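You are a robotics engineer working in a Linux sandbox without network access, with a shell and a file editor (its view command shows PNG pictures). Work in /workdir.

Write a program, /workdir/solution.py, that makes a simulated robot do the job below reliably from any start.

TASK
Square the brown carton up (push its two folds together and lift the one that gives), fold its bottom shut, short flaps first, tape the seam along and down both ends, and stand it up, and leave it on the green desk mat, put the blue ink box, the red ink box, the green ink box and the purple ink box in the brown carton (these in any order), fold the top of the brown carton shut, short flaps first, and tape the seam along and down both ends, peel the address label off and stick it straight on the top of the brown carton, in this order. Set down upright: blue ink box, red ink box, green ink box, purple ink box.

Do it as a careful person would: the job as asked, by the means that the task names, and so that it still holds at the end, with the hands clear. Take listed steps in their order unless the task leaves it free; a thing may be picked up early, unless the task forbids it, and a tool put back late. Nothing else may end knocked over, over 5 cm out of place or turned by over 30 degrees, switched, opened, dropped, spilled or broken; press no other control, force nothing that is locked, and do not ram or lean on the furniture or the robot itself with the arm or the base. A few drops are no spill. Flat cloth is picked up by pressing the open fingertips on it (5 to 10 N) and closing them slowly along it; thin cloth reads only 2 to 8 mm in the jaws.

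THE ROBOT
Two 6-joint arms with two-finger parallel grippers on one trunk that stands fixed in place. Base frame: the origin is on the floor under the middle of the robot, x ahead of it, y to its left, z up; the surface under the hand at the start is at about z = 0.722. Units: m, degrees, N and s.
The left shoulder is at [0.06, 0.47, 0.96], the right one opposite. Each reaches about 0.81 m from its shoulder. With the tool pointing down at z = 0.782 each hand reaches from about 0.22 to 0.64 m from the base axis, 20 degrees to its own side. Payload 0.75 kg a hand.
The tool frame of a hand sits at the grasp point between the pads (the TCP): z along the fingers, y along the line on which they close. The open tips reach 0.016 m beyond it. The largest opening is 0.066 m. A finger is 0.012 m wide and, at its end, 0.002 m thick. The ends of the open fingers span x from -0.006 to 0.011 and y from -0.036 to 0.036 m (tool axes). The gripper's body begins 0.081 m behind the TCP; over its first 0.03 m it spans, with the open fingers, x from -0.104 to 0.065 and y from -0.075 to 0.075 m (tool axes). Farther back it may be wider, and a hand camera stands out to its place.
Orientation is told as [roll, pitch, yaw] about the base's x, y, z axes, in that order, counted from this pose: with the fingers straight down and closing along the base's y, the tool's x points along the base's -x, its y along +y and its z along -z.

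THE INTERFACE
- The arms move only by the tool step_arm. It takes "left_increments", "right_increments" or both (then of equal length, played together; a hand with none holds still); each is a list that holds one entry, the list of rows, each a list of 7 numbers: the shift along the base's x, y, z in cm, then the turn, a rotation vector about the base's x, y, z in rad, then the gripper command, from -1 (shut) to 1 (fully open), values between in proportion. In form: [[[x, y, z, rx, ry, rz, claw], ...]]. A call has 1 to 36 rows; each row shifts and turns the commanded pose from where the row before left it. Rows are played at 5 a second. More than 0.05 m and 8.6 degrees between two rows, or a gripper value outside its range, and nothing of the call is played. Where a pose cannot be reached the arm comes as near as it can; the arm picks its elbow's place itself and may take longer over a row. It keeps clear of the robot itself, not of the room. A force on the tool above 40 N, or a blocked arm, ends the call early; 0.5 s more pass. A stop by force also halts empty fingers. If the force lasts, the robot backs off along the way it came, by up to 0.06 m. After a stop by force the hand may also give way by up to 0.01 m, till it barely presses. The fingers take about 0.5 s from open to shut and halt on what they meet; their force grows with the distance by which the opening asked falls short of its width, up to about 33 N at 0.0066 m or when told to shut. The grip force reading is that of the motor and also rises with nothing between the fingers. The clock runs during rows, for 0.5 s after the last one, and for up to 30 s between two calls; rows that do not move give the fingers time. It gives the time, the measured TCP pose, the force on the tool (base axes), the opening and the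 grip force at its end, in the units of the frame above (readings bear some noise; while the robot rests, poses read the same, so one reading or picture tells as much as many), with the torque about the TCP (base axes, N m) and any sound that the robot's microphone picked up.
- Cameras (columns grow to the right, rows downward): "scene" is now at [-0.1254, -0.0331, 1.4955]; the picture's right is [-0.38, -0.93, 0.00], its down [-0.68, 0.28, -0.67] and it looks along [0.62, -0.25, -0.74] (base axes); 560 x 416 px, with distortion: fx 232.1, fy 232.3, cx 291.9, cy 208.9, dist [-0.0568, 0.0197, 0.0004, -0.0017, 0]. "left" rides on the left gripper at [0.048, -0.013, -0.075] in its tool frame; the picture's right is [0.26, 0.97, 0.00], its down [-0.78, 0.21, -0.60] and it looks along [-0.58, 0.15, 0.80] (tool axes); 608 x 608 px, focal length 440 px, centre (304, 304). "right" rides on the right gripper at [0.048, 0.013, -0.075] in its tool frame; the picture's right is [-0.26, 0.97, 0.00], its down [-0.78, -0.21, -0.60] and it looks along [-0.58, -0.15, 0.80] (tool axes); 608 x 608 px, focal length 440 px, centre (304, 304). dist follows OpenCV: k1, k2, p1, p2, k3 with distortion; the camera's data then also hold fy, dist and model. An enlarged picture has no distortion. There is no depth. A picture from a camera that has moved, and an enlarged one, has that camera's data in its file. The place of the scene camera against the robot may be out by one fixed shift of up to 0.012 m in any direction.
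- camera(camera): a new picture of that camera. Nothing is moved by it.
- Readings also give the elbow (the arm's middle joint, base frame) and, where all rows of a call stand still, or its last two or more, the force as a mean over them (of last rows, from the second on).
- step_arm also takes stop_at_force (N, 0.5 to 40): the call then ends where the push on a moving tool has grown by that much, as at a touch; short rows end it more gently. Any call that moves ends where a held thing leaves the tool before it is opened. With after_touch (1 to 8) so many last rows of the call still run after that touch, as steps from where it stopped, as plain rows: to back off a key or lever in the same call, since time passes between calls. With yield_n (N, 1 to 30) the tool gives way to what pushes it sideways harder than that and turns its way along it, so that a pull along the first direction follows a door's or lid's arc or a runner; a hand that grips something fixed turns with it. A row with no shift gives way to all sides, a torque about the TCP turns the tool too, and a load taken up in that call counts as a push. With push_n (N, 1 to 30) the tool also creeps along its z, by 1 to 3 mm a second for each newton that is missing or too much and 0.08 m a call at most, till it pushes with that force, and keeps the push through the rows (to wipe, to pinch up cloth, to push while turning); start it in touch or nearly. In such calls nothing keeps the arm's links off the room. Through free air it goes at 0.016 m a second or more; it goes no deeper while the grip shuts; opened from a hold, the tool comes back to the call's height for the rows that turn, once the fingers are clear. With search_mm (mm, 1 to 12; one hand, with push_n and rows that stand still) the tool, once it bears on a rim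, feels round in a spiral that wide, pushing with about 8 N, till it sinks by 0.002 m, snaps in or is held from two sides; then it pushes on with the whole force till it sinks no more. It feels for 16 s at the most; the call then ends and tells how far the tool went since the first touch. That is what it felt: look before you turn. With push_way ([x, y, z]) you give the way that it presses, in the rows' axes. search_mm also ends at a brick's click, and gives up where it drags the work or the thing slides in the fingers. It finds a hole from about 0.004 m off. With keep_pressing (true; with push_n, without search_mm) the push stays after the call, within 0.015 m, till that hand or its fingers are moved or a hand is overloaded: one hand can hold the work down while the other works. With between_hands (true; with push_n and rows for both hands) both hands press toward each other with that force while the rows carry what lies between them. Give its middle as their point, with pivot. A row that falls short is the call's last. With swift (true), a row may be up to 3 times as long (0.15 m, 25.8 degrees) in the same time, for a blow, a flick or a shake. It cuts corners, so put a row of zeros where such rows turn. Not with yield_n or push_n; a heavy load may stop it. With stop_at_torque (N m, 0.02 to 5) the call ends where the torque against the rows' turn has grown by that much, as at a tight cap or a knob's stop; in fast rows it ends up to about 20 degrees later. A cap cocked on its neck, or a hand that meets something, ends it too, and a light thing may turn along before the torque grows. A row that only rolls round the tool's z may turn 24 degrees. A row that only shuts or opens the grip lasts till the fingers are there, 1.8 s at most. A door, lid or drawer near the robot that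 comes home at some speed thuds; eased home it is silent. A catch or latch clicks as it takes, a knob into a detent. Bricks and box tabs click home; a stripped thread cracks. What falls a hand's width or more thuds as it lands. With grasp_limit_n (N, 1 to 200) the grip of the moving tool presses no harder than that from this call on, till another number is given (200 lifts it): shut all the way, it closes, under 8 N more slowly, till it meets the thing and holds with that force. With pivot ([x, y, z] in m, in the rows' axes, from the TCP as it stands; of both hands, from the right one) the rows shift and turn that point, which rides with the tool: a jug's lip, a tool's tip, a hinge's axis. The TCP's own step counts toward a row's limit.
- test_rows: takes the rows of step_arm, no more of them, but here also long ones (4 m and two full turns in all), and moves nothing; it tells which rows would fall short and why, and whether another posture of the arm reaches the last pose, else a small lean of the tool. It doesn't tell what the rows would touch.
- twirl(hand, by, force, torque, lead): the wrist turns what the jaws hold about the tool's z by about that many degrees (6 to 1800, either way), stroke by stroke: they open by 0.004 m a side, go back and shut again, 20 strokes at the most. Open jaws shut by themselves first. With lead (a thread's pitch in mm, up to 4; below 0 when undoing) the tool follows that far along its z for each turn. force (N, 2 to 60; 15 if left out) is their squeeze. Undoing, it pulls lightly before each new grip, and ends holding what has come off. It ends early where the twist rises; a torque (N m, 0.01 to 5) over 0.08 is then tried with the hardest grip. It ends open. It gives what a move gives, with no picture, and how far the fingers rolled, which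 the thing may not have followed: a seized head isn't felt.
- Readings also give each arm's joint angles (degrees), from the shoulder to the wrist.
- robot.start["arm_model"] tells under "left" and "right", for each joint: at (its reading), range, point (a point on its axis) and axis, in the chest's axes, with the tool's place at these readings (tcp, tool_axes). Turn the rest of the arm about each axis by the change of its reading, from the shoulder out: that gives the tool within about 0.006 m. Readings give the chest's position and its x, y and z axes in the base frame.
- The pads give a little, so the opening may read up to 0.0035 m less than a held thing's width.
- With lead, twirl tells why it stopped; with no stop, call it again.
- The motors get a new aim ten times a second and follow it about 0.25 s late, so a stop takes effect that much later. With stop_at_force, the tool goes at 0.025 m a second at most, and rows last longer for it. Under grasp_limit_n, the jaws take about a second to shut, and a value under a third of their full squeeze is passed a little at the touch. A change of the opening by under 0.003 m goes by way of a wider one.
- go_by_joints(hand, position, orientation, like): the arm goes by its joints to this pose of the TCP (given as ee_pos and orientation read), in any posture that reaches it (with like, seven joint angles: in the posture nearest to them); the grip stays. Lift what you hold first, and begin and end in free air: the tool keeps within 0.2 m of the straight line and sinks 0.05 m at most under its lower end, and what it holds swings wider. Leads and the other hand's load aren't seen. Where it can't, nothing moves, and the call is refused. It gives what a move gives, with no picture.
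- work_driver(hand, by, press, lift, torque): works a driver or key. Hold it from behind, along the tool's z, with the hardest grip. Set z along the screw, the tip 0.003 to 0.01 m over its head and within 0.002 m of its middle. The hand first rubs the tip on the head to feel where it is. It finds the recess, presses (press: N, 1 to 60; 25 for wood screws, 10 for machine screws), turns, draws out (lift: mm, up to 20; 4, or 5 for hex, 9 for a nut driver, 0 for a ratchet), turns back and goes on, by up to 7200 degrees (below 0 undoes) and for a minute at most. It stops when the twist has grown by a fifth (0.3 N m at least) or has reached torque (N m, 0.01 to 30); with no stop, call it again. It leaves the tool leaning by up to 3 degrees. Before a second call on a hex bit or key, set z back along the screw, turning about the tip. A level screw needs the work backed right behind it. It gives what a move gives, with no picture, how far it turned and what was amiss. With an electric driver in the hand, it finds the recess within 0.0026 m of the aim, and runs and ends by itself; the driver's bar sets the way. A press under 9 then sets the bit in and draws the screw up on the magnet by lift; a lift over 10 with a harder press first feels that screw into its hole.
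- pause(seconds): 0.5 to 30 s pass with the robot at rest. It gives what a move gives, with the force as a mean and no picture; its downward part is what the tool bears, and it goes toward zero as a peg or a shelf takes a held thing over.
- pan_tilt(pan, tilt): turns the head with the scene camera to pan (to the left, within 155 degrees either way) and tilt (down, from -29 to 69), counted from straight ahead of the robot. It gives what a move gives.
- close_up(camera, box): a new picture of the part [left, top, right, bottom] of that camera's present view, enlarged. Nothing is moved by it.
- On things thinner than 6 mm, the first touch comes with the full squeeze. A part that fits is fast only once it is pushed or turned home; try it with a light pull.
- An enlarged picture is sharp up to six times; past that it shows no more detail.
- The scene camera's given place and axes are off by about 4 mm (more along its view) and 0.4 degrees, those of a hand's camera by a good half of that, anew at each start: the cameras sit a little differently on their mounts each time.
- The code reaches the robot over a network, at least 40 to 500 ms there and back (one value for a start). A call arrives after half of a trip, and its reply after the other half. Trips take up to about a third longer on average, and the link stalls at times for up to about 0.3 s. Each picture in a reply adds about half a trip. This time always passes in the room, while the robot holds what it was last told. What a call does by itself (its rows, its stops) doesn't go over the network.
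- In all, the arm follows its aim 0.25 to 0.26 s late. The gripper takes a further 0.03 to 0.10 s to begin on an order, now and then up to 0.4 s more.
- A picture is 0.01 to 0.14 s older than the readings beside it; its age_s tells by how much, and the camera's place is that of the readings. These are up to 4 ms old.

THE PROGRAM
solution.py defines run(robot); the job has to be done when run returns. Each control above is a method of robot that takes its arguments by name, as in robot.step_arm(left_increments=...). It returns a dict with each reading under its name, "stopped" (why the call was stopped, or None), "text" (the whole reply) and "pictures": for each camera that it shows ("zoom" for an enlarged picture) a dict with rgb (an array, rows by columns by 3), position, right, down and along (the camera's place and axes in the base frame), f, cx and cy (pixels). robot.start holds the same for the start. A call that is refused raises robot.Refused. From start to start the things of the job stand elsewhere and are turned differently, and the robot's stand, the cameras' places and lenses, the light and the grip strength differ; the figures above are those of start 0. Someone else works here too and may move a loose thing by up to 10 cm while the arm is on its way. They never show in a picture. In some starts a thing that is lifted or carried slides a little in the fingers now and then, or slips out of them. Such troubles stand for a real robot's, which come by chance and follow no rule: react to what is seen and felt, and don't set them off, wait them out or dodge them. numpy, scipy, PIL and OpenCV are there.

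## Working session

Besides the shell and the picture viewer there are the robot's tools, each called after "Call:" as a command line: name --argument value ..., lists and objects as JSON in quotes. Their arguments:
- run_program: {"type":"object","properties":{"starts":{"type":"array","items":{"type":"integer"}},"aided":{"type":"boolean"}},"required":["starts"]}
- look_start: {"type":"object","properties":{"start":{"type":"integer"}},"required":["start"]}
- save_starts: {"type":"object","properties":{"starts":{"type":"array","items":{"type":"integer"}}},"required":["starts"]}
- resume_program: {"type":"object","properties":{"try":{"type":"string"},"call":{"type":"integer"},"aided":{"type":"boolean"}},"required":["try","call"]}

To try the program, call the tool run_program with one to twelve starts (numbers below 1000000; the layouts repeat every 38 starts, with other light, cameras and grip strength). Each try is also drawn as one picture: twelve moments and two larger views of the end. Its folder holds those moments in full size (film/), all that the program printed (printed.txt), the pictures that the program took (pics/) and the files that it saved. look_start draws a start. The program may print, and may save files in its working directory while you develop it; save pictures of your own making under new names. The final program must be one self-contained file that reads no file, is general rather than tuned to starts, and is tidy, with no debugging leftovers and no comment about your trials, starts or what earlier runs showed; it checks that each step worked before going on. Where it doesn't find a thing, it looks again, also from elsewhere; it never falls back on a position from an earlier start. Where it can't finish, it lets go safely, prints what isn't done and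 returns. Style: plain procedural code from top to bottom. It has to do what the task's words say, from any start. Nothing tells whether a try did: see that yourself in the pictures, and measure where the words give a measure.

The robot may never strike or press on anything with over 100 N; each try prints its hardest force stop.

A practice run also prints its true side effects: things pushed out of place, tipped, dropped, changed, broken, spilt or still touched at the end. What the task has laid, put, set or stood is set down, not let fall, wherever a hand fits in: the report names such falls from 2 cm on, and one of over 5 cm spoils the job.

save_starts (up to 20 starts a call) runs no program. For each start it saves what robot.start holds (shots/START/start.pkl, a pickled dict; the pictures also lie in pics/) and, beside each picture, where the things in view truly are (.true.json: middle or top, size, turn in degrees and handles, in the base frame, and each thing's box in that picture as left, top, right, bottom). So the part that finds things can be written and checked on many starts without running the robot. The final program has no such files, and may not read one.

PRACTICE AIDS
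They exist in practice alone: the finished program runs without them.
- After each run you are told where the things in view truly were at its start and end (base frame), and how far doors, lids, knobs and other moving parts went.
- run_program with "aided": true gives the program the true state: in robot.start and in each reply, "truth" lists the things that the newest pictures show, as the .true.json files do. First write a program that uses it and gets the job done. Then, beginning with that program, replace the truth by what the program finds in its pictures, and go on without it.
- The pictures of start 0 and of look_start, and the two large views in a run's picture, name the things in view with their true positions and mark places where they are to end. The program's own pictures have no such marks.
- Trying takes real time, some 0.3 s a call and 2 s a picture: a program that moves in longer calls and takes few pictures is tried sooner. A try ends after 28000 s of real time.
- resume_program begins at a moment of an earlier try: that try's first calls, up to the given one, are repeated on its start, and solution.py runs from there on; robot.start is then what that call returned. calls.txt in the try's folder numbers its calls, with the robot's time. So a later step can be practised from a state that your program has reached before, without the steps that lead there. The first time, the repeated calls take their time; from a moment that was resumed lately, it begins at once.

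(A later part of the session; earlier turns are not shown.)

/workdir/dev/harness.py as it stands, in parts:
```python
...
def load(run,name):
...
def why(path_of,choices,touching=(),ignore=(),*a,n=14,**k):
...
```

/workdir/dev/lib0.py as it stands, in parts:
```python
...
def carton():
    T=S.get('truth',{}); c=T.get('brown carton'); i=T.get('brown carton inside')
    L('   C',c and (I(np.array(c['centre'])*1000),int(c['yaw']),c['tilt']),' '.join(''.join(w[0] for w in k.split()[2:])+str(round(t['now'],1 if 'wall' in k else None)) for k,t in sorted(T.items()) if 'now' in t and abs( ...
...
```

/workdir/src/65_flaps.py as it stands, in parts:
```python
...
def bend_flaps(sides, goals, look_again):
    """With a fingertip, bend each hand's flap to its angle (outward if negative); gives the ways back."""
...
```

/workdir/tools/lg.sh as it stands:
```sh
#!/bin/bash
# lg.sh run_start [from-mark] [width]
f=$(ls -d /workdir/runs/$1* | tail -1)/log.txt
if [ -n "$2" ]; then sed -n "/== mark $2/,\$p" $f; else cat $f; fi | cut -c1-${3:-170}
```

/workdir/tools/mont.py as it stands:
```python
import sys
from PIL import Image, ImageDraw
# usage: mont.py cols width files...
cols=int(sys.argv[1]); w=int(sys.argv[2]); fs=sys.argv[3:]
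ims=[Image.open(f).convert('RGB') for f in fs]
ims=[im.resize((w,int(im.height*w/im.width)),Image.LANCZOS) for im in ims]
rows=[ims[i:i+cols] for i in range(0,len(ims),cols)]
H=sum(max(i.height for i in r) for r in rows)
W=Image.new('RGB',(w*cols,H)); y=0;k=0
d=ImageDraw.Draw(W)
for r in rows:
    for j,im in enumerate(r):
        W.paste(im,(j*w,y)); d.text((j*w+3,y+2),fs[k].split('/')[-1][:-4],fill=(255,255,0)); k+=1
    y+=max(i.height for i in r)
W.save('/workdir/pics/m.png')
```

```bash
cd /workdir && tools/lg.sh 065_start40 pack 400 | head -30; echo; tools/lg.sh 065_start39 short 170 | head -50
```

```text
== mark pack call 627 t 1356.7
629 carton 471 -118 -34 no truth q 83 2 2 x1
630 red tape gun 492 -429 749 
630 choose bend_flaps None 1s
   why l (50,0,1)J40.9 (50,0,-1)J21.6 (50,20,1)reach (50,20,-1)reach (50,-20,1)wrist-0.8 (50,-20,-1)wrist-0.8 (50,35,1)reach (50,35,-1)reach (50,-35,1)(1, 3)-1.1 (50,-35,-1)(1, 3)-0.9 (50,48,1)reach (50,48,-1)reach (50,-48,1)(1, 3)-2.2 (50,-48,-1)(1, 3)-1.8
   why r (50,0,1)reach (50,0,-1)reach (50,20,1)reach (50,20,-1)reach (50,-20,1)reach (50,-20,-1)reach (50,35,1)reach (50,35,-1)reach (50,-35,1)reach (50,-35,-1)reach (50,48,1)reach (50,48,-1)reach (50,-48,1)(1, 3)-2.6 (50,-48,-1)(1, 3)-1.8
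TROUBLE 630 Stuck('there is no room to bend the flaps') ['shut_top:29', 'bend_flaps:35', 'get_ready:86']
632 carton 469 -117 -34 no truth q 83 2 2 x1
633 red tape gun 492 -429 749 
633 choose bend_flaps None 1s
   why l (50,0,1)J40.9 (50,0,-1)J21.6 (50,20,1)reach (50,20,-1)reach (50,-20,1)limit (50,-20,-1)wrist-0.6 (50,35,1)reach (50,35,-1)reach (50,-35,1)(1, 3)-1.0 (50,-35,-1)(1, 3)-1.1 (50,48,1)reach (50,48,-1)reach (50,-48,1)(1, 3)-2.0 (50,-48,-1)(1, 3)-1.8
   why r (50,0,1)reach (50,0,-1)reach (50,20,1)reach (50,20,-1)reach (50,-20,1)reach (50,-20,-1)reach (50,35,1)reach (50,35,-1)reach (50,-35,1)reach (50,-35,-1)reach (50,48,1)reach (50,48,-1)reach (50,-48,1)(1, 3)-2.6 (50,-48,-1)(1, 3)-1.8
TROUBLE 633 Stuck('there is no room to bend the flaps') ['shut_top:29', 'bend_flaps:35', 'get_ready:86']
635 carton 469 -117 -34 no truth q 83 2 2 x1
636 red tape gun 492 -429 749 
636 choose bend_flaps None 1s
   why l (50,0,1)J40.9 (50,0,-1)J21.6 (50,20,1)reach (50,20,-1)reach (50,-20,1)wrist-0.8 (50,-20,-1)wrist-0.8 (50,35,1)reach (50,35,-1)reach (50,-35,1)(1, 3)-1.0 (50,-35,-1)(1, 3)-1.0 (50,48,1)reach (50,48,-1)reach (50,-48,1)(1, 3)-2.1 (50,-48,-1)(1, 3)-1.8
   why r (50,0,1)reach (50,0,-1)reach (50,20,1)reach (50,20,-1)reach (50,-20,1)reach (50,-20,-1)reach (50,35,1)reach (50,35,-1)reach (50,-35,1)reach (50,-35,-1)reach (50,48,1)reach (50,48,-1)reach (50,-48,1)(1, 3)-2.6 (50,-48,-1)(1, 3)-1.8
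TROUBLE 636 Stuck('there is no room to bend the flaps') ['shut_top:29', 'bend_flaps:35', 'get_ready:86']
FAIL Stuck('there is no room to bend the flaps') ['persist:60', 'shut_top:29', 'bend_flaps:35', 'get_ready:86']

== mark short call 205 t 434.0
205 choose carry l(63,0,0.012) r1.00 r(49,-20,0.012) r1.00 0s
209 carton 414 -113 -77 err 1 1 -1 y-0.7 t0 skew 88/88 flaps 91 0 98 0 / 87 0 87 - (0 - 0 -) q 90 2 0 x1
225 carton 405 -122 -32 err -2 2 -1 y0.8 t0 skew 88/88 flaps 91 0 98 0 / 86 - 86 0 (0 - 0 -) q 81 2 0 x1
== mark yaw call 226 t 477.7
226 choose bend_flaps l(50,20,1) r1.00 r(50,20,1) r1.00 0s
229 carton 408 -123 -31 err 1 0 -1 y1.1 t0 skew 88/88 flaps 91 0 98 0 / 86 0 86 0 (- - - 0) q 87 3 0 x1
237 flaps l e 13 10 1 F -8 14 0 | r e 0 -3 -2 F -7 -7 -1 | 414 -120 849 y-33 up 0 1 -89 s87.4 86 7 86 7
239 flaps l e 18 12 2 F -5 17 1 | r e 1 -5 -1 F -9 -11 2 | 419 -119 848 y-34 up 0 0 -90 s87.9 87 20 87 25
241 flaps l e -31 -19 -3 F -8 10 2 | r e 0 4 2 F -4 -5 4 | 418 -99 848 y-28 up 0 0 -90 s87.7 89 26 88 62
242 flaps l e -31 -19 -3 F -8 10 2 | r e 0 4 2 F -4 -5 4 | 418 -92 848 y-26 up 0 0 -90 s87.6 89 18 87 56
TROUBLE 243 Stuck('the flaps do not give') ['shut_bottom:13', 'fold_flaps:78', 'bend_flaps:49']
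251 carton 448 -77 -30 no truth q 84 4 0 x2
252 red tape gun 490 -415 749 
253 blue ink box 271 280 751 err 1 0 0 y-0 tilt0
254 red ink box 304 218 751 err 1 0 0 y-1 tilt0
255 green ink box 458 157 751 err 2 0 0 y1 tilt0
256 purple ink box 412 257 751 err 1 0 0 y-1 tilt0
256 choose carry l(56,0,0.012) r1.00 r(49,-55,0.024) r0.56 0s
262 carton 448 -76 -31 err -1 0 -1 y0.9 t0 skew 90/88 flaps 78 15 100 46 / 88 14 87 32 (0 - 0 -) q 69 2 0 x1
276 carton 412 -117 -34 err -2 1 -1 y1.3 t0 skew 92/91 flaps 78 15 100 46 / 86 14 86 - (0 - 0 -) q 75 3 0 x1
276 choose bend_flaps l(50,35,1) r1.00 r(50,20,1) r1.00 0s
279 carton 412 -118 -34 err -2 0 -1 y1.7 t0 skew 91/91 flaps 78 15 100 46 / 86 14 86 32 (- - - 1) q 87 4 1 x2
287 flaps l e 15 11 1 F -5 13 3 | r e 1 -3 -1 F -9 -8 3 | 417 -115 848 y-34 up 0 0 -90 s89.6 88 33 87 58
289 flaps l e -9 -7 1 F -5 7 4 | r e 1 1 2 F -5 -6 5 | 418 -110 848 y-33 up 0 0 -90 s89.1 89 53 89 82
291 flaps l e -14 -8 -3 F -10 10 6 | r e 1 2 5 F -4 -6 11 | 419 -107 848 y-33 up 0 0 -90 s89.1 90 72 90 90
294 flaps l e -6 -5 2 F -12 11 10 | r e 6 2 14 F -5 -6 23 | 425 -105 848 y-34 up 0 0 -90 s89.0 - 73 90 90
298 carton 429 -94 -35 err 0 -1 -1 y1.2 t0 skew 88/88 flaps 78 41 100 51 / 88 42 88 53 (- -1 - -) q 91 2 0 x1
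298 choose bend_flaps l(50,35,1) r1.00 r(50,20,1) r1.00 0s
301 carton 431 -94 -35 err 2 -1 -1 y1.0 t0 skew 88/88 flaps 78 41 100 51 / 88 42 88 53 (- - - 2) q 91 2 1 x1
306 flaps l e 9 5 2 F -6 9 3 | r e 1 -1 -1 F -7 -7 3 | 432 -91 848 y-36 up 0 0 -90 s88.4 89 64 89 70
308 flaps l e -2 -2 2 F -6 7 5 | r e 2 1 3 F -6 -6 5 | 434 -88 848 y-36 up 0 0 -90 s88.0 90 78 90 88
311 flaps l e -1 -3 6 F -6 4 10 | r e 0 4 3 F 1 1 8 | 433 -89 848 y-36 up 0 0 -90 s88.0 90 90 90 90
315 carton 433 -92 -35 err 2 -1 -1 y0.7 t0 skew 88/88 flaps 78 53 100 49 / 88 53 88 53 (- - - 2) q 91 3 0 x2
== mark long call 316 t 678.5
321 carton 434 -92 -36 no truth q 90 4 0 x2
322 red tape gun 490 -415 749 
323 blue ink box 271 280 751 err 1 0 0 y-1 tilt0
324 red ink box 304 217 751 err 1 0 0 y-1 tilt0
325 green ink box 458 157 751 err 2 -1 0 y-0 tilt0
326 purple ink box 412 257 751 err 1 0 0 y-2 tilt0
326 choose hold_flaps_shut l(50,0) r1.00 0s
328 carton 433 -91 -34 err 1 -1 -1 y2.0 t0 skew 88/88 flaps 82 53 98 48 / 88 53 88 53 (- 2 - -) q 81 3 0 x1
334 bear 0 0 0
335 tape l e -1 0 4 F 4 -6 26 | r e 0 0 5 F 1 0 0 | 431 -91 848 y-36 up 0 0 -90 s88.0 90 90 90 90
335 choose path_to_gun r(12,0) r1.00 0s
337 red tape gun 490 -415 749 err -1 2 0 y-1 tilt0
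344 choose lay_tape r(-5,55) r1.00 0s
347 orange aside -7 q 0.82
350 bear 0 0 0
```

```bash
cd /workdir && ls runs/065_start39*/ | grep -E '_(229|242|243|294)_' ; ls runs/065_start64*/ | grep -E '_(29[0-9])_'; tools/lg.sh 065_start64 yaw 170 | head -32; for s in 40 49 50 67; do tools/lg.sh 065_start$s yaw 140 | sed '/mark long/q' | grep -E 'flaps l|choose'; done
```

```text
s38_229_.pkl
s38_229_.png
s39_242_flaps.pkl
s39_242_flaps.png
s50_294_flaps.pkl
s50_294_flaps.png
s54_298_flaps.pkl
s54_298_flaps.png
== mark yaw call 284 t 606.2
284 choose bend_flaps l(50,20,1) r1.00 r(50,20,1) r1.00 0s
287 carton 407 -120 -35 err -4 3 -1 y0.3 t0 skew 88/91 flaps 93 0 94 0 / 87 0 86 0 (- - - 0) q 86 2 1 x1
292 flaps l e 13 9 -2 F -1 7 0 | r e 0 -2 -1 F -8 -7 0 | 412 -116 849 y-33 up 0 0 -90 s87.5 87 7 86 6
294 flaps l e 15 9 1 F -7 19 0 | r e 1 -2 0 F -9 -9 3 | 414 -116 848 y-33 up 0 0 -90 s88.1 87 25 87 25
296 flaps l e -23 -13 -4 F -6 13 2 | r e -1 2 1 F -7 -6 5 | 411 -109 848 y-29 up 0 0 -90 s88.9 89 41 88 68
298 flaps l e -36 -20 0 F -9 10 3 | r e 1 4 3 F -6 -5 6 | 417 -97 848 y-28 up 0 0 -90 s88.4 88 35 87 60
TROUBLE 299 Stuck('the flaps do not give') ['shut_bottom:13', 'fold_flaps:78', 'bend_flaps:49']
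307 carton 447 -59 -48 no truth q 92 2 3 x2
308 red tape gun 475 -576 749 
309 blue ink box 323 67 751 err 0 0 0 y1 tilt0
310 red ink box 284 138 751 err 0 -1 0 y-0 tilt0
311 green ink box 265 58 751 err -1 1 0 y1 tilt0
312 purple ink box 342 132 751 err -1 1 0 y1 tilt0
312 choose carry l(63,0,0.012) r1.00 r(49,-20,0.012) r1.00 0s
316 carton 445 -58 -48 err -1 1 -1 y0.9 t0 skew 88/88 flaps 40 18 100 60 / 87 18 86 32 (- - 0 -) q 90 2 3 x1
329 carton 407 -120 -35 err -4 1 -1 y0.8 t0 skew 91/91 flaps 40 18 100 60 / 87 18 86 - (0 - 0 -) q 80 3 0 x1
329 choose bend_flaps l(50,20,1) r1.00 r(50,-20,1) r1.00 0s
332 carton 405 -118 -35 err -5 2 -1 y0.5 t0 skew 88/91 flaps 40 18 100 60 / 87 18 86 31 (- - - 2) q 86 3 1 x1
338 flaps l e 10 4 7 F -2 6 6 | r e 0 -1 1 F -6 -8 2 | 413 -119 848 y-36 up 0 0 -90 s90.2 88 38 88 64
340 flaps l e 6 3 -2 F 1 4 5 | r e 0 -1 -1 F -4 -6 5 | 412 -119 848 y-35 up 0 0 -90 s90.3 89 65 89 85
342 flaps l e -4 -4 4 F -2 2 9 | r e 0 -1 -1 F -3 -3 7 | 412 -120 848 y-35 up 0 0 -90 s90.5 90 90 90 90
344 flaps l e -2 -2 3 F -2 0 9 | r e 1 0 0 F -3 -4 5 | 412 -120 848 y-35 up 0 0 -90 s90.5 90 90 90 90
348 carton 411 -121 -35 err -1 -1 -1 y0.2 t0 skew 88/90 flaps 40 53 100 48 / 87 53 87 53 (- - - 2) q 89 3 1 x1
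== mark long call 349 t 760.1
352 carton 410 -121 -35 no truth q 92 2 1 x1
353 red tape gun 475 -576 749 
354 blue ink box 323 67 751 err 0 1 0 y1 tilt0
355 red ink box 284 138 751 err 0 -1 0 y-1 tilt0
356 green ink box 265 58 751 err -2 1 0 y1 tilt0
357 purple ink box 342 132 751 err -1 1 0 y1 tilt0
357 choose hold_flaps_shut l(50,0) r1.00 0s
236 choose bend_flaps l(50,35,1) r1.00 r(50,20,1) r1.00 0s
244 flaps l e 12 10 1 F -6 11 1 | r e 1 -4 -2 F -8 -7 1 | 438 -115 849 y-31 up 0 0 -90 s87.4 87 6 86 5
246 flaps l e 20 15 1 F -3 16 3 | r e 2 -3 0 F -10 -11 3 | 441 -114 848 y-31 up 0 0 -90 s87.8 87 22 87 16
248 flaps l e 12 7 -1 F 0 12 5 | r e 2 -3 -2 F -8 -10 4 | 439 -117 848 y-31 up 0 0 -90 s89.4 87 48 87 49
250 flaps l e -17 -10 -1 F -2 7 5 | r e 1 1 0 F -4 -6 7 | 438 -114 848 y-30 up 0 0 -90 s89.7 89 65 89 78
252 flaps l e 4 1 4 F 0 1 6 | r e 0 0 1 F -3 -4 6 | 438 -113 848 y-30 up 0 0 -90 s89.7 89 83 89 84
255 flaps l e 3 0 5 F -5 6 10 | r e -4 5 2 F -4 -2 10 | 438 -114 848 y-30 up 0 0 -90 s89.7 90 90 90 90
307 choose bend_flaps l(50,20,1) r1.00 r(50,20,1) r1.00 0s
315 flaps l e 14 9 0 F -10 13 0 | r e 1 0 1 F -8 -6 2 | 444 -117 848 y-34 up 0 0 -90 s88.0 87 8 86 5
317 flaps l e 15 10 3 F -7 15 3 | r e 1 -1 0 F -8 -6 7 | 443 -120 848 y-34 up 0 0 -90 s88.2 87 31 87 16
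319 flaps l e 4 3 -1 F 4 6 6 | r e -1 -2 -2 F -9 -7 5 | 441 -122 848 y-33 up 0 0 -90 s89.7 87 53 87 49
321 flaps l e 4 4 -3 F -4 14 4 | r e 0 -1 -2 F -8 -8 5 | 442 -120 848 y-33 up 0 0 -90 s89.7 88 70 88 72
323 flaps l e -17 -10 -3 F -6 6 3 | r e 1 0 2 F -5 -5 7 | 443 -118 848 y-33 up 0 0 -90 s89.8 90 84 90 90
326 flaps l e -14 -10 3 F -10 8 8 | r e 1 3 3 F -2 -2 12 | 444 -117 848 y-33 up 0 0 -90 s89.8 90 90 90 90
330 choose bend_flaps l(50,20,1) r1.00 r(50,20,1) r1.00 0s
337 flaps l e 11 7 -1 F -2 8 2 | r e 0 -1 -1 F -10 -7 1 | 413 -117 848 y-35 up 0 0 -90 s89.6 87 8 86 7
339 flaps l e 17 10 2 F -3 14 2 | r e 1 -1 0 F -9 -10 3 | 415 -116 848 y-34 up 0 0 -90 s88.3 87 26 86 17
341 flaps l e -1 1 -1 F -4 16 2 | r e 0 -1 -1 F -9 -10 2 | 406 -122 848 y-30 up 0 0 -90 s89.7 87 54 87 48
343 flaps l e -3 -2 0 F -4 14 3 | r e 0 0 1 F -8 -7 4 | 405 -124 848 y-30 up 0 0 -90 s90.0 88 69 88 67
345 flaps l e -4 -3 1 F -6 14 4 | r e -1 0 0 F -6 -6 5 | 405 -124 848 y-30 up 0 0 -90 s90.0 89 85 89 84
348 flaps l e -8 -6 3 F -8 9 8 | r e -1 3 2 F -3 -2 7 | 405 -123 848 y-30 up 0 0 -90 s90.0 90 90 90 90
255 choose bend_flaps l(50,20,1) r1.00 r(50,20,1) r1.00 0s
264 flaps l e 14 9 -1 F -9 14 0 | r e 0 -2 0 F -8 -5 3 | 436 -118 848 y-32 up 0 0 -90 s87.5 87 7 86 6
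266 flaps l e 14 9 2 F -7 16 0 | r e 1 -3 -2 F -8 -9 5 | 435 -123 848 y-33 up 0 0 -90 s88.3 87 33 87 19
268 flaps l e 5 4 -2 F -4 17 3 | r e 1 -3 -3 F -10 -10 3 | 433 -123 848 y-33 up 0 0 -90 s89.6 87 54 87 51
270 flaps l e -25 -15 0 F -8 11 4 | r e 1 1 2 F -5 -6 5 | 434 -119 848 y-32 up 0 0 -90 s90.1 89 65 89 74
272 flaps l e -13 -10 2 F -5 1 6 | r e 6 0 6 F 0 -1 10 | 442 -118 848 y-35 up 0 0 -90 s90.2 89 77 89 85
275 flaps l e -10 -7 2 F -3 -5 11 | r e 5 0 8 F 0 -2 17 | 442 -118 848 y-35 up 0 0 -90 s90.1 90 83 90 90
```

```bash
cd /workdir && python3 tools/mont.py 2 520 runs/065_start39*/s38_229_.png runs/065_start39*/s39_242_flaps.png runs/065_start39*/s50_294_flaps.png runs/065_start64*/s54_298_flaps.png
```

```text
(no output)
```

View /workdir/pics/m.png

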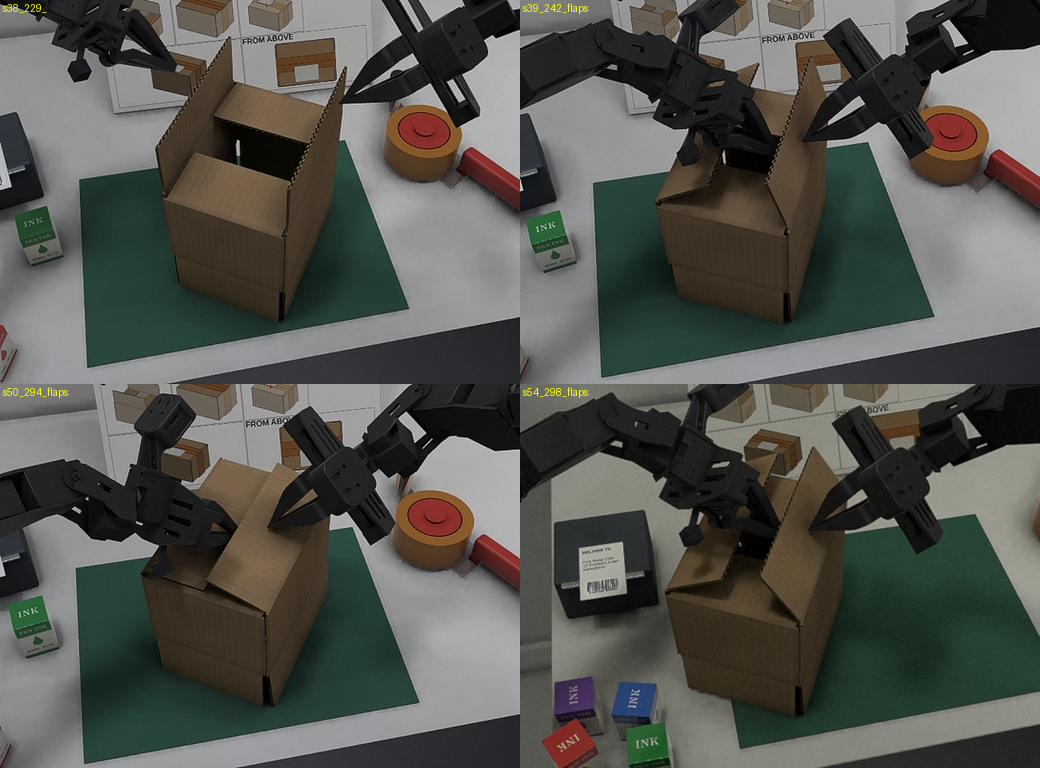

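```bash
cd /workdir && cat tools/dry.py dev/off.py; cat > /tmp/w40.py <<'E'
exec(open('/workdir/dev/harness.py').read())
load('065_start40','pack')
print(W.spot,W.mat,W.carton.p,W.carton.flaps)
def gr(task,path_of,choices,look,*a): why(path_of,choices,*a,n=99); raise SystemExit
get_ready=gr
bend_flaps(SHORT,{'left':125,'right':160},None)
E
python3 /tmp/w40.py
```

```text
"dry run of the whole plan on ideal arms without vision: dry.py layouts.. [-v]"
import sys,os,glob,pickle,json,io,time,traceback
sys.path.insert(0,'/workdir/dev'); os.makedirs('/tmp/dry',exist_ok=True); os.chdir('/tmp/dry')
import harness as H, numpy as np
from harness import *
V='-v' in sys.argv
class Fake:
    class Refused(Exception): pass
    t=0
    def __getattr__(s,name):
        def f(**kw):
            r=dict(W.reading); r['stopped']=None; r.pop('heard',None); D.n+=1
            s.t+=.3+kw.get('seconds',.5)+max([len(v[0])/5 for k,v in kw.items() if 'increments' in k]+[0])
            for h in HANDS:
                q=W.arm[h].q
                if name=='go_by_joints' and kw['hand']==h: q=np.delete(kw['like'],2)*JOINT_SIGN[h]
                r[h+'_joint angles']=np.insert(q*JOINT_SIGN[h],2,0); r[h+'_finger_gap']=W.arm[h].gap
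            r['clock']=round(s.t+time.process_time()-s.c0)
            return r
        return f
def layout(s):
    T={}
    for f in glob.glob(f'/workdir/shots/{s}/pics/*.true.json'):
        t=json.load(open(f)); T.update({x['name']:x for x in (t if isinstance(t,list) else t['things'])})
    load('057_start8','survey'); W.robot=Fake(); W.robot.c0=time.process_time(); D.n=0
    m=np.array(T['green desk mat']['top']); d=m-W.mat; W.mat,W.mat_yaw=m,0; W.blocks['sheet'][0].centre+=d
    W.desk_front,W.desk_left=m[0]-.19,m[1]+.406
    if 'brown carton' not in T:
        i=T['brown carton inside']; T['brown carton']=dict(centre=np.array(i['top'])+.05*heading(i['yaw']+90),yaw=i['yaw'])
    th=lambda k,o=0:Record(p=np.array(T[k]['centre']),R=turn(Z,T[k]['yaw']+o))
    def search(what,*a):
        if 'flat' in what: c=th('brown carton'); return resting(Record(skew=2.,flaps=np.zeros((2,4))),c.p,c.R@turn(X,-90))
        if 'gun' in what and W.gun: return W.gun
        if 'gun' in what: return th('red tape gun') if 'red tape gun' in T else Record(p=m+[.04,-.32,.027],R=np.eye(3))
        if 'label' in what: return th('address label',90) if 'address label' in T else Record(p=m+[.11,.3,.073],R=np.eye(3))
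        n=what.split()[1]
        if n in W.inks: return W.inks[n]
        if n+' ink box' in T: return th(n+' ink box')
        return Record(p=max(free_places(.04),key=lambda p:min(dist(p,t['centre']) for k,t in T.items() if 'ink' in k)*(p[1]>m[1]+.25)),R=np.eye(3))
    H.search=search; H.find_desk_edges=lambda v:(W.desk_front,W.desk_left); W.blocks['unknown']=[]
    for n in INKS: del W.blocks[n]
    H.survey()
def see_carton(flaps=(),others=(),**k):
    if others and W.carton.skew==2: W.carton.skew=88.; know_carton(W.carton)
def pushed(goal): know_carton(goal); W.robot.t+=40; return False
H.see_carton=see_carton; H.push_flat_carton=pushed; H.holds_ink=H.holds_gun=H.shows_tape=lambda *a:True; H.look=H.hand_look=lambda *a:None; H.label_over_carton=lambda g:g; H.sight_roller=lambda:None
H._wrap('choose',H._chosen); D.tries=1
for s in ([int(a) for a in sys.argv[1:] if a!='-v'] or range(38)) if __name__=='__main__' else ():
    D.log=sys.stdout if V else io.StringIO(); layout(s); out=[]
    for name,f in H.plan():
        try: t0=W.reading['clock'] if out else 0; f(); wait(.5); out.append(f"{name}{W.reading['clock']-t0}"); L('==',name)
        except Stuck as e:
            out=[f"FAIL {name} {e}",*[f'{t.name}:{t.lineno}' for t in traceback.extract_tb(e.__traceback__)[1:] if t.name not in('g','<lambda>')]]
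            if not V: out+=['\n']+[l[:260] for l in D.log.getvalue().split('\n')[-3:] if 'why' in l]
            break
    print(s,W.reading['clock'],*(out if V or 'FAIL' in out[0] or len(sys.argv)==2 else ()),flush=True)
"offline helpers: load a kept picture with its state"
import sys; sys.path.insert(0,'/workdir/dev')
from harness import *
def shot(pattern):
    f=sorted(glob.glob('/workdir/runs/'+pattern+'*.pkl'))[0]; v,T,s,*n=pickle.load(open(f,'rb')); vars(W).update(s); D.truth=T; D.now=n[0] if n else T
    cam='left' if f.endswith('_left.pkl') and v.rgb.shape[0]==608 else 'right' if v.rgb.shape[0]==608 else 'scene'
    return add_colours(v,W.white.get(cam))
def sheet(ims,cols,width=None,name='/workdir/pics/m.png'):
    if width: ims=[cv2.resize(i,(width,i.shape[0]*width//i.shape[1]),interpolation=cv2.INTER_AREA) for i in ims]
    h=max(i.shape[0] for i in ims); w=max(i.shape[1] for i in ims); out=np.zeros((h*-(-len(ims)//cols),w*cols,3),np.uint8)
    for k,i in enumerate(ims): out[k//cols*h:k//cols*h+i.shape[0],k%cols*w:k%cols*w+i.shape[1]]=i
    Image.fromarray(out).save(name)
PAL=np.uint8([(255,255,255),(40,110,90),(200,160,110),(255,140,0),(255,0,0),(0,80,255),(0,220,0),(160,0,220),(0,0,0)])
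def overlay(v,faces,k=4,pad=12,kinds=False,size=None):
    px=np.vstack([project(v,f) for f in faces]); l,t=np.maximum(px.min(0)-pad,0).astype(int); r,b=(px.max(0)+pad).astype(int)
    im=(PAL[v.kind] if kinds else v.rgb)[t:b,l:r]
    if size: k=size/max(im.shape[:2])
    im=cv2.resize(im,None,fx=k,fy=k,interpolation=cv2.INTER_CUBIC if not kinds else cv2.INTER_NEAREST)
    for f in faces: cv2.polylines(im,[cv2.convexHull(np.int32(16*((project(v,f)-(l,t))*k-.5)))],True,(0,255,255),1,cv2.LINE_AA,4)
    return im
[ 0.462 -0.119  0.722] [ 0.474 -0.139  0.722] [ 0.468 -0.116  0.781] [[ 89.372  85.241  89.561  89.965]
 [-58.959 -62.869 -57.391 -66.603]]
   why l (50,0,1)J40.9 (50,0,-1)J21.6 (50,20,1)reach (50,20,-1)reach (50,-20,1)limit (50,-20,-1)wrist-0.5 (50,35,1)reach (50,35,-1)reach (50,-35,1)(1, 3)-0.9 (50,-35,-1)(1, 3)-1.1 (50,48,1)reach (50,48,-1)reach (50,-48,1)(1, 3)-2.0 (50,-48,-1)(1, 3)-1.8 (35,0,1)J21.6 (35,0,-1)J21.6 (35,20,1)reach (35,20,-1)reach (35,-20,1)wrist0.1 (35,-20,-1)wrist0.1 (35,35,1)reach (35,35,-1)reach (35,-35,1)(1, 3)-0.9 (35,-35,-1)(1, 3)-1.1 (35,48,1)reach (35,48,-1)reach (35,-48,1)(1, 3)-2.0 (35,-48,-1)(1, 3)-1.8 (22,0,1)elbow0.9 (22,0,-1)elbow0.9 (22,20,1)reach (22,20,-1)reach (22,-20,1)(1, 3)0.4 (22,-20,-1)(1, 3)1.6 (22,35,1)reach (22,35,-1)reach (22,-35,1)(1, 3)-1.3 (22,-35,-1)(1, 3)-0.9 (22,48,1)reach (22,48,-1)reach (22,-48,1)(1, 3)-2.8 (22,-48,-1)(1, 3)-1.8 (12,0,1)reach (12,0,-1)reach (12,20,1)reach (12,20,-1)reach (12,-20,1)elbow0.3 (12,-20,-1)elbow0.3 (12,35,1)reach (12,35,-1)reach (12,-35,1)(1, 3)-1.1 (12,-35,-1)(1, 3)-0.6 (12,48,1)reach (12,48,-1)reach (12,-48,1)(1, 3)-2.6 (12,-48,-1)(1, 3)-1.8
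   why r (50,0,1)reach (50,0,-1)reach (50,20,1)reach (50,20,-1)reach (50,-20,1)reach (50,-20,-1)reach (50,35,1)reach (50,35,-1)reach (50,-35,1)reach (50,-35,-1)reach (50,48,1)reach (50,48,-1)reach (50,-48,1)(1, 3)-2.4 (50,-48,-1)(1, 3)-1.8 (35,0,1)reach (35,0,-1)reach (35,20,1)reach (35,20,-1)reach (35,-20,1)reach (35,-20,-1)reach (35,35,1)reach (35,35,-1)reach (35,-35,1)(1, 3)-1.5 (35,-35,-1)(1, 3)-1.8 (35,48,1)reach (35,48,-1)reach (35,-48,1)(1, 3)-2.4 (35,-48,-1)(1, 3)-1.7 (22,0,1)reach (22,0,-1)reach (22,20,1)reach (22,20,-1)reach (22,-20,1)reach (22,-20,-1)reach (22,35,1)reach (22,35,-1)reach (22,-35,1)(1, 3)-1.5 (22,-35,-1)(1, 3)-1.8 (22,48,1)reach (22,48,-1)reach (22,-48,1)(1, 3)-2.9 (22,-48,-1)(1, 3)-1.8 (12,0,1)reach (12,0,-1)reach (12,20,1)reach (12,20,-1)reach (12,-20,1)(1, 3)-0.5 (12,-20,-1)elbow-0.2 (12,35,1)reach (12,35,-1)reach (12,-35,1)(1, 3)-1.9 (12,-35,-1)(1, 3)-1.8 (12,48,1)reach (12,48,-1)reach (12,-48,1)(1, 3)-2.8 (12,-48,-1)(1, 3)-1.7
```

```bash
cd /workdir && tools/lg.sh 065_start42 cal 150 | head -75
```

```text
== mark cal call 59 t 106.5
61 carton 518 -208 -72 no truth q 98 2 2 x1
62 red tape gun 472 -544 749 
64 blue ink box 363 -1 751 err -1 0 0 y-0 tilt0
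66 red ink box 330 94 751 err -1 0 0 y-0 tilt0
68 green ink box 458 23 751 err -1 -1 0 y-2 tilt0
70 purple ink box 411 121 751 err -1 0 0 y-1 tilt0
71 address label 551 50 795 err 1 0 0 y-1 tilt0
== mark survey call 72 t 114.8
73 carton 517 -207 -72 no truth q 98 1 1 x1
74 red tape gun 472 -545 749 
75 blue ink box 365 -1 751 err 0 0 0 y-1 tilt0
76 red ink box 331 94 751 err 1 0 0 y-0 tilt0
77 green ink box 459 24 751 err 1 0 0 y-2 tilt0
78 purple ink box 412 121 751 err 1 0 0 y-0 tilt0
78 choose path_to_ink l(0,0,0.066) r1.00 0s
81 blue ink box 364 2 751 err -1 3 0 y-0 tilt0
85 choose set_ink_down l(476 134 751,0,0.085) r0.93 0s
91 blue ink box 476 136 751 err 2 -1 0 y0 tilt0
91 choose path_to_ink l(0,15,0.066) r0.93 0s
93 green ink box 458 23 751 err 0 -1 0 y-1 tilt0
101 choose set_ink_down l(454 74 751,-20,0.085) r0.49 0s
101 choose set_ink_down l(377 59 751,-45,0.085) r0.92 0s
109 green ink box 378 59 751 err 0 0 0 y-0 tilt0
109 choose path_to_folds None 0s
109 choose push_flat_carton None 0s
109 choose push_flat_carton r(635 -424 722,-739 674 0,0.075,25,-70) r0.55 0s
112 carton 517 -208 -72 err 3 -2 0 y-0.1 t0 skew 2/2 flaps 0 0 0 0 / - 0 0 0 (- 0 - 0) q 98 1 1 x1
115 ground {'r': 5.4}
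118 carton 484 -160 -66 err 3 -2 0 y0.0 t0 skew 2/2 flaps 0 0 0 0 / - 0 0 0 (- 0 - 0) q 98 1 2 x1
118 choose path_to_folds l(41,90,0) r0.28 r(25,-90,0) r1.00 0s
118 choose push_flat_carton None 0s
118 choose push_flat_carton None 0s
118 choose path_to_folds l(41,90,0) r0.28 r(25,-90,0) r1.00 0s
   why l (45,-90,0)label0.2 (45,90,0)wrist0.1 (41,-90,0)label0.2 (41,90,0)wrist0.6 (49,-90,0)label0.3 (49,90,0)wrist0.2 (49,-90,12)wrist-0.6 (49,90,12
   why r (30,90,0)sheet-0.2 (30,-90,0)J20.8 (25,90,0)sheet0.3 (25,-90,0)J21.2 (36,90,0)sheet-0.9 (36,-90,0)gun0.2 (30,90,-15)sheet0.7 (30,-90,-15)gun1
118 choose path_to_ink l(0,0,0.055) r1.00 0s
121 green ink box 380 57 751 err 3 -2 0 y-0 tilt0
127 choose set_ink_down l(454 74 751,-45,0.085) r0.93 0s
134 green ink box 455 75 751 err 1 -2 0 y-1 tilt0
134 choose path_to_folds l(41,90,0) r0.60 r(25,-90,0) r1.00 0s
138 carton 484 -160 -66 err 4 -2 0 y-0.2 t0 skew 2/2 flaps 0 0 0 0 / - 0 0 0 (- 0 0 0) q 98 1 2 x1
141 ground {'l': 1.3, 'r': 2.5}
  !! 154 step_arm stopped in row 3 (right hand): the arm was blocked; the commanded pose is now the measured one
158 carton 486 -160 -64 err 3 -1 0 y0.4 t0 skew 2/2 flaps 0 0 0 0 / - 0 0 0 (- 0 0 0) q 74 23 4 x2
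158 choose path_to_folds l(41,90,0) r0.53 r(30,-90,-15) r1.00 0s
158 choose path_to_folds l(41,90,0) r0.53 r(30,-90,-15) r1.00 0s
163 carton 487 -160 -64 err 4 -1 0 y0.1 t0 skew 2/2 flaps 0 0 0 0 / - 0 0 0 (- 0 0 0) q 97 1 2 x1
166 ground {'l': 1.5, 'r': 2.8}
  !! 185 step_arm stopped in row 4 (right hand): the held thing left the tool; the commanded pose is now the measured one
TROUBLE 185 Stuck('something has slipped out of the fingers') ['square_up:128', 'squeeze_open:100', 'squeeze:73', 'move_both:110', 'play:71']
  !! 193 step_arm right hand out of reach, approached as far as the arm can: row 22 (row 22: the arm can't take that pose from this posture; short by 
  !! 194 step_arm right hand out of reach, approached as far as the arm can: row 1 (row 1: the arm can't take that pose from this posture; short by 0.
196 carton 488 -165 -65 no truth q 98 1 2 x1
197 red tape gun 472 -545 749 
198 blue ink box 475 137 751 err 1 0 0 y2 tilt0
199 red ink box 331 94 751 err 1 0 0 y-0 tilt0
200 green ink box 455 76 751 err 1 -1 0 y-1 tilt0
201 purple ink box 413 121 751 err 2 0 0 y0 tilt0
201 choose path_to_folds l(41,90,0) r0.71 r(25,-90,0) r1.00 0s
201 choose path_to_folds l(41,90,0) r0.71 r(25,-90,0) r1.00 0s
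205 carton 488 -164 -65 err 3 -2 0 y0.0 t0 skew 2/2 flaps 0 0 0 0 / - 0 0 0 (- 0 0 0) q 97 1 2 x1
208 ground {'l': 2.1, 'r': 1.8}
  !! 220 step_arm stopped in row 3 (right hand): the arm was blocked; the commanded pose is now the measured one
224 carton 490 -169 -65 err 2 -2 0 y0.3 t0 skew 2/2 flaps 0 0 0 0 / - 0 0 0 (- 0 0 0) q 98 1 2 x2
224 choose path_to_folds l(41,90,0) r0.72 r(25,-90,0) r0.92 0s
224 choose path_to_folds l(41,90,0) r0.72 r(25,-90,0) r0.92 0s
229 carton 490 -169 -65 err 2 -1 0 y0.3 t0 skew 2/2 flaps 0 0 0 0 / - 0 0 0 (- 0 0 0) q 97 1 2 x1
232 ground {'l': 2.5, 'r': 2.0}
  !! 241 step_arm stopped in row 3 (right hand): the arm was blocked; the commanded pose is now the measured one
245 carton 491 -176 -64 err 3 -1 0 y0.0 t0 skew 2/2 flaps 0 0 0 0 / - 0 0 0 (- 0 0 0) q 74 23 4 x2
245 choose path_to_folds l(41,90,0) r0.74 r(25,-90,-15) r1.00 0s
245 choose push_flat_carton None 0s
245 choose push_flat_carton None 0s
245 choose path_to_folds l(41,90,0) r0.74 r(25,-90,-15) r1.00 0s
```

```bash
cd /workdir && tools/lg.sh 065_start57 survey 130 | grep -v 'ink box.*err' | head -60; python3 tools/mont.py 2 520 runs/065_start42*/s*_185_trouble.png $(ls runs/065_start57*/s*_trouble.png | head -1)
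```

```text
== mark survey call 73 t 119.4
74 carton 463 -208 -87 no truth q 98 1 1 x1
75 red tape gun 517 -555 749 
79 choose path_to_folds None 0s
79 choose push_flat_carton None 0s
79 choose push_flat_carton r(597 -365 722,-893 450 0,0.075,0,0) r1.00 0s
81 carton 462 -209 -87 err 2 -1 0 y0.1 t0 skew 2/2 flaps 0 0 0 0 / 0 0 0 0 (0 - - 0) q 98 1 2 x1
84 ground {'r': 0.6}
87 carton 407 -173 -89 err 1 -1 0 y-0.1 t0 skew 2/2 flaps 0 0 0 0 / 0 0 0 1 (0 - - 0) q 98 1 1 x1
87 choose path_to_folds l(45,90,0) r0.45 r(30,90,0) r1.00 0s
87 choose push_flat_carton None 0s
87 choose push_flat_carton r(534 -367 722,-1000 -12 0,0.015,0,180) r1.00 0s
90 carton 406 -173 -89 err 1 -1 0 y0.3 t0 skew 2/2 flaps 0 0 0 0 / 0 0 0 1 (0 - - 0) q 98 1 1 x1
93 ground {'r': 0.3}
96 carton 400 -166 -93 err 1 -1 0 y0.4 t0 skew 2/2 flaps 0 0 0 0 / 0 0 0 0 (0 - - 0) q 98 1 1 x1
96 choose path_to_folds l(45,90,0) r0.45 r(30,90,0) r1.00 0s
96 choose push_flat_carton None 0s
96 choose push_flat_carton None 0s
96 choose path_to_folds l(45,90,0) r0.45 r(30,90,0) r1.00 0s
96 choose path_to_ink l(0,0,0.066) r1.00 0s
105 choose set_ink_down l(317 131 751,0,0.085) r0.94 0s
118 choose path_to_ink l(1,0,0.066) r1.00 0s
125 choose set_ink_down l(383 131 751,180,0.085) r0.93 0s
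133 choose path_to_ink l(3,15,0.066) r1.00 0s
139 choose set_ink_down l(339 71 751,-90,0.085) r0.93 0s
148 choose path_to_ink l(2,0,0.066) r1.00 0s
154 choose set_ink_down l(471 131 751,180,0.085) r0.93 0s
164 choose path_to_folds l(45,90,0) r0.45 r(30,90,0) r1.00 0s
164 choose path_to_ink l(0,15,0.066) r1.00 0s
174 choose set_ink_down l(383 131 751,180,0.085) r0.93 0s
185 carton 400 -165 -93 err 1 0 0 y0.3 t0 skew 2/2 flaps 0 0 0 0 / 0 - 0 0 (0 - 0 0) q 98 1 1 x1
188 ground {'l': 3.5, 'r': 0.9}
  !! 189 step_arm stopped in row 5 (left hand): the force on the tool passed its limit at 45 N (the readings are from after the st
218 carton 401 -140 -94 err 1 -1 0 y0.3 t0 skew 2/2 flaps 0 0 0 0 / 0 - - 0 (0 - 0 0) q 98 1 1 x2
218 choose path_to_folds l(45,90,0) r0.45 r(30,90,0) r1.00 0s
218 choose push_flat_carton l(361 -35 722,-62 -998 0,0.03,25,70) r1.00 0s
218 choose push_flat_carton r(361 -35 722,-62 -998 0,0.03,0,0) r1.00 0s
  !! 220 step_arm left hand out of reach, approached as far as the arm can: row 15 (row 15: the arm can't take that pose from this
222 carton 401 -139 -94 err 1 0 0 y0.2 t0 skew 2/2 flaps 0 0 0 0 / - 0 0 - (- 0 0 0) q 95 0 0 x1
225 ground {'l': 6.3}
228 carton 398 -160 -90 err 2 0 0 y-0.1 t0 skew 2/2 flaps 0 0 0 0 / - 0 0 - (- 0 0 0) q 93 1 1 x1
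228 choose path_to_folds l(45,90,0) r0.45 r(30,90,0) r1.00 0s
228 choose push_flat_carton l(413 -58 722,504 -864 0,0.015,20,0) r0.73 0s
228 choose push_flat_carton r(507 -57 722,504 -864 0,0.015,25,70) r1.00 0s
231 carton 397 -161 -90 err 0 0 0 y-0.7 t1 skew 2/2 flaps 0 0 0 0 / - 0 0 0 (- 0 0 -) q 98 1 0 x1
234 ground {'r': 4.6}
237 carton 399 -162 -91 err 1 0 0 y-0.2 t0 skew 2/2 flaps 0 0 0 0 / - 0 0 0 (- 0 0 -) q 98 1 0 x1
237 choose path_to_folds l(45,90,0) r0.45 r(30,90,0) r1.00 0s
237 choose push_flat_carton None 0s
237 choose push_flat_carton None 0s
237 choose path_to_folds l(45,90,0) r0.45 r(30,90,0) r1.00 0s
237 choose path_to_ink l(0,15,0.066) r1.00 0s
249 choose set_ink_down l(405 131 751,180,0.085) r0.93 0s
262 carton 399 -163 -91 err 1 -1 0 y0.1 t0 skew 2/2 flaps 0 0 0 0 / 0 - 0 0 (0 - 0 0) q 98 1 1 x1
265 ground {'l': 3.6, 'r': 0.8}
  !! 266 step_arm stopped in row 5 (left hand): the force on the tool passed its limit at 40 N (the readings are from after the st
298 carton 396 -132 -91 err 1 -1 0 y0.2 t0 skew 2/2 flaps 0 0 0 0 / 0 - 0 0 (0 - - 0) q 98 1 1 x2
298 choose path_to_folds l(45,90,0) r0.45 r(30,90,0) r1.00 0s
298 choose push_flat_carton l(413 -30 722,-12 -1000 0,0.03,25,70) r1.00 0s
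298 choose push_flat_carton r(381 -29 722,247 -969 0,0.03,0,0) r1.00 0sTraceback (most recent call last):
  File "/workdir/tools/mont.py", line 5, in <module>
    ims=[Image.open(f).convert('RGB') for f in fs]
         ~~~~~~~~~~^^^
    fp = builtins.open(filename, "rb")
FileNotFoundError: [Errno 2] No such file or directory: 'runs/065_start42*/s*_185_trouble.png'
```

View /workdir/pics/m.png

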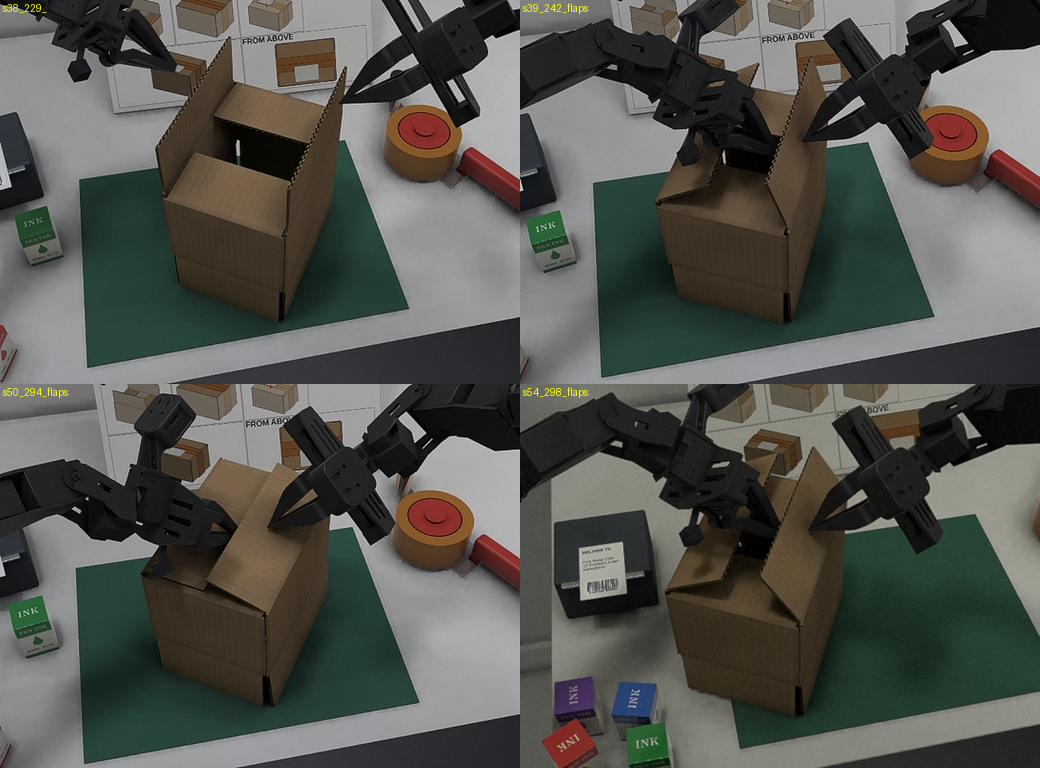

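```bash
cd /workdir && tools/lg.sh 065_start57 survey 400 | grep -E '^(16[0-9]|17[0-9]|18[0-9]) |!! (189|220)' ; grep -E '^ *(18[5-9]|19[0-3]) ' runs/065_start57*/calls.txt | cut -c1-200;  python3 tools/mont.py 2 520 $(ls runs/065_start42*/s*_trouble.png | head -1) runs/065_start57*/s*_185_.png $(ls runs/065_start57*/s*_trouble.png | head -1) runs/065_start42*/s*_138_.png
```

```text
164 purple ink box 467 129 751 err -4 0 0 y0 tilt0
164 choose path_to_folds l(45,90,0) r0.45 r(30,90,0) r1.00 0s
164 choose path_to_ink l(0,15,0.066) r1.00 0s
166 red ink box 383 129 751 err -1 1 0 y-1 tilt0
174 choose set_ink_down l(383 131 751,180,0.085) r0.93 0s
181 red ink box 381 133 751 err -1 1 0 y-1 tilt0
185 carton 400 -165 -93 err 1 0 0 y0.3 t0 skew 2/2 flaps 0 0 0 0 / 0 - 0 0 (0 - 0 0) q 98 1 1 x1
188 ground {'l': 3.5, 'r': 0.9}
  !! 189 step_arm stopped in row 5 (left hand): the force on the tool passed its limit at 45 N (the readings are from after the stop); the commanded pose is now the measured one
  !! 220 step_arm left hand out of reach, approached as far as the arm can: row 15 (row 15: the arm can't take that pose from this posture; short by 0.004 m and 1.0 degrees)
185 311.9 s close_up
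186 314.6 s step_arm
187 316.0 s step_arm
188 316.8 s step_arm
189 318.3 s step_arm
190 319.9 s step_arm
191 321.1 s step_arm
192 322.2 s step_arm
193 323.6 s step_arm
```

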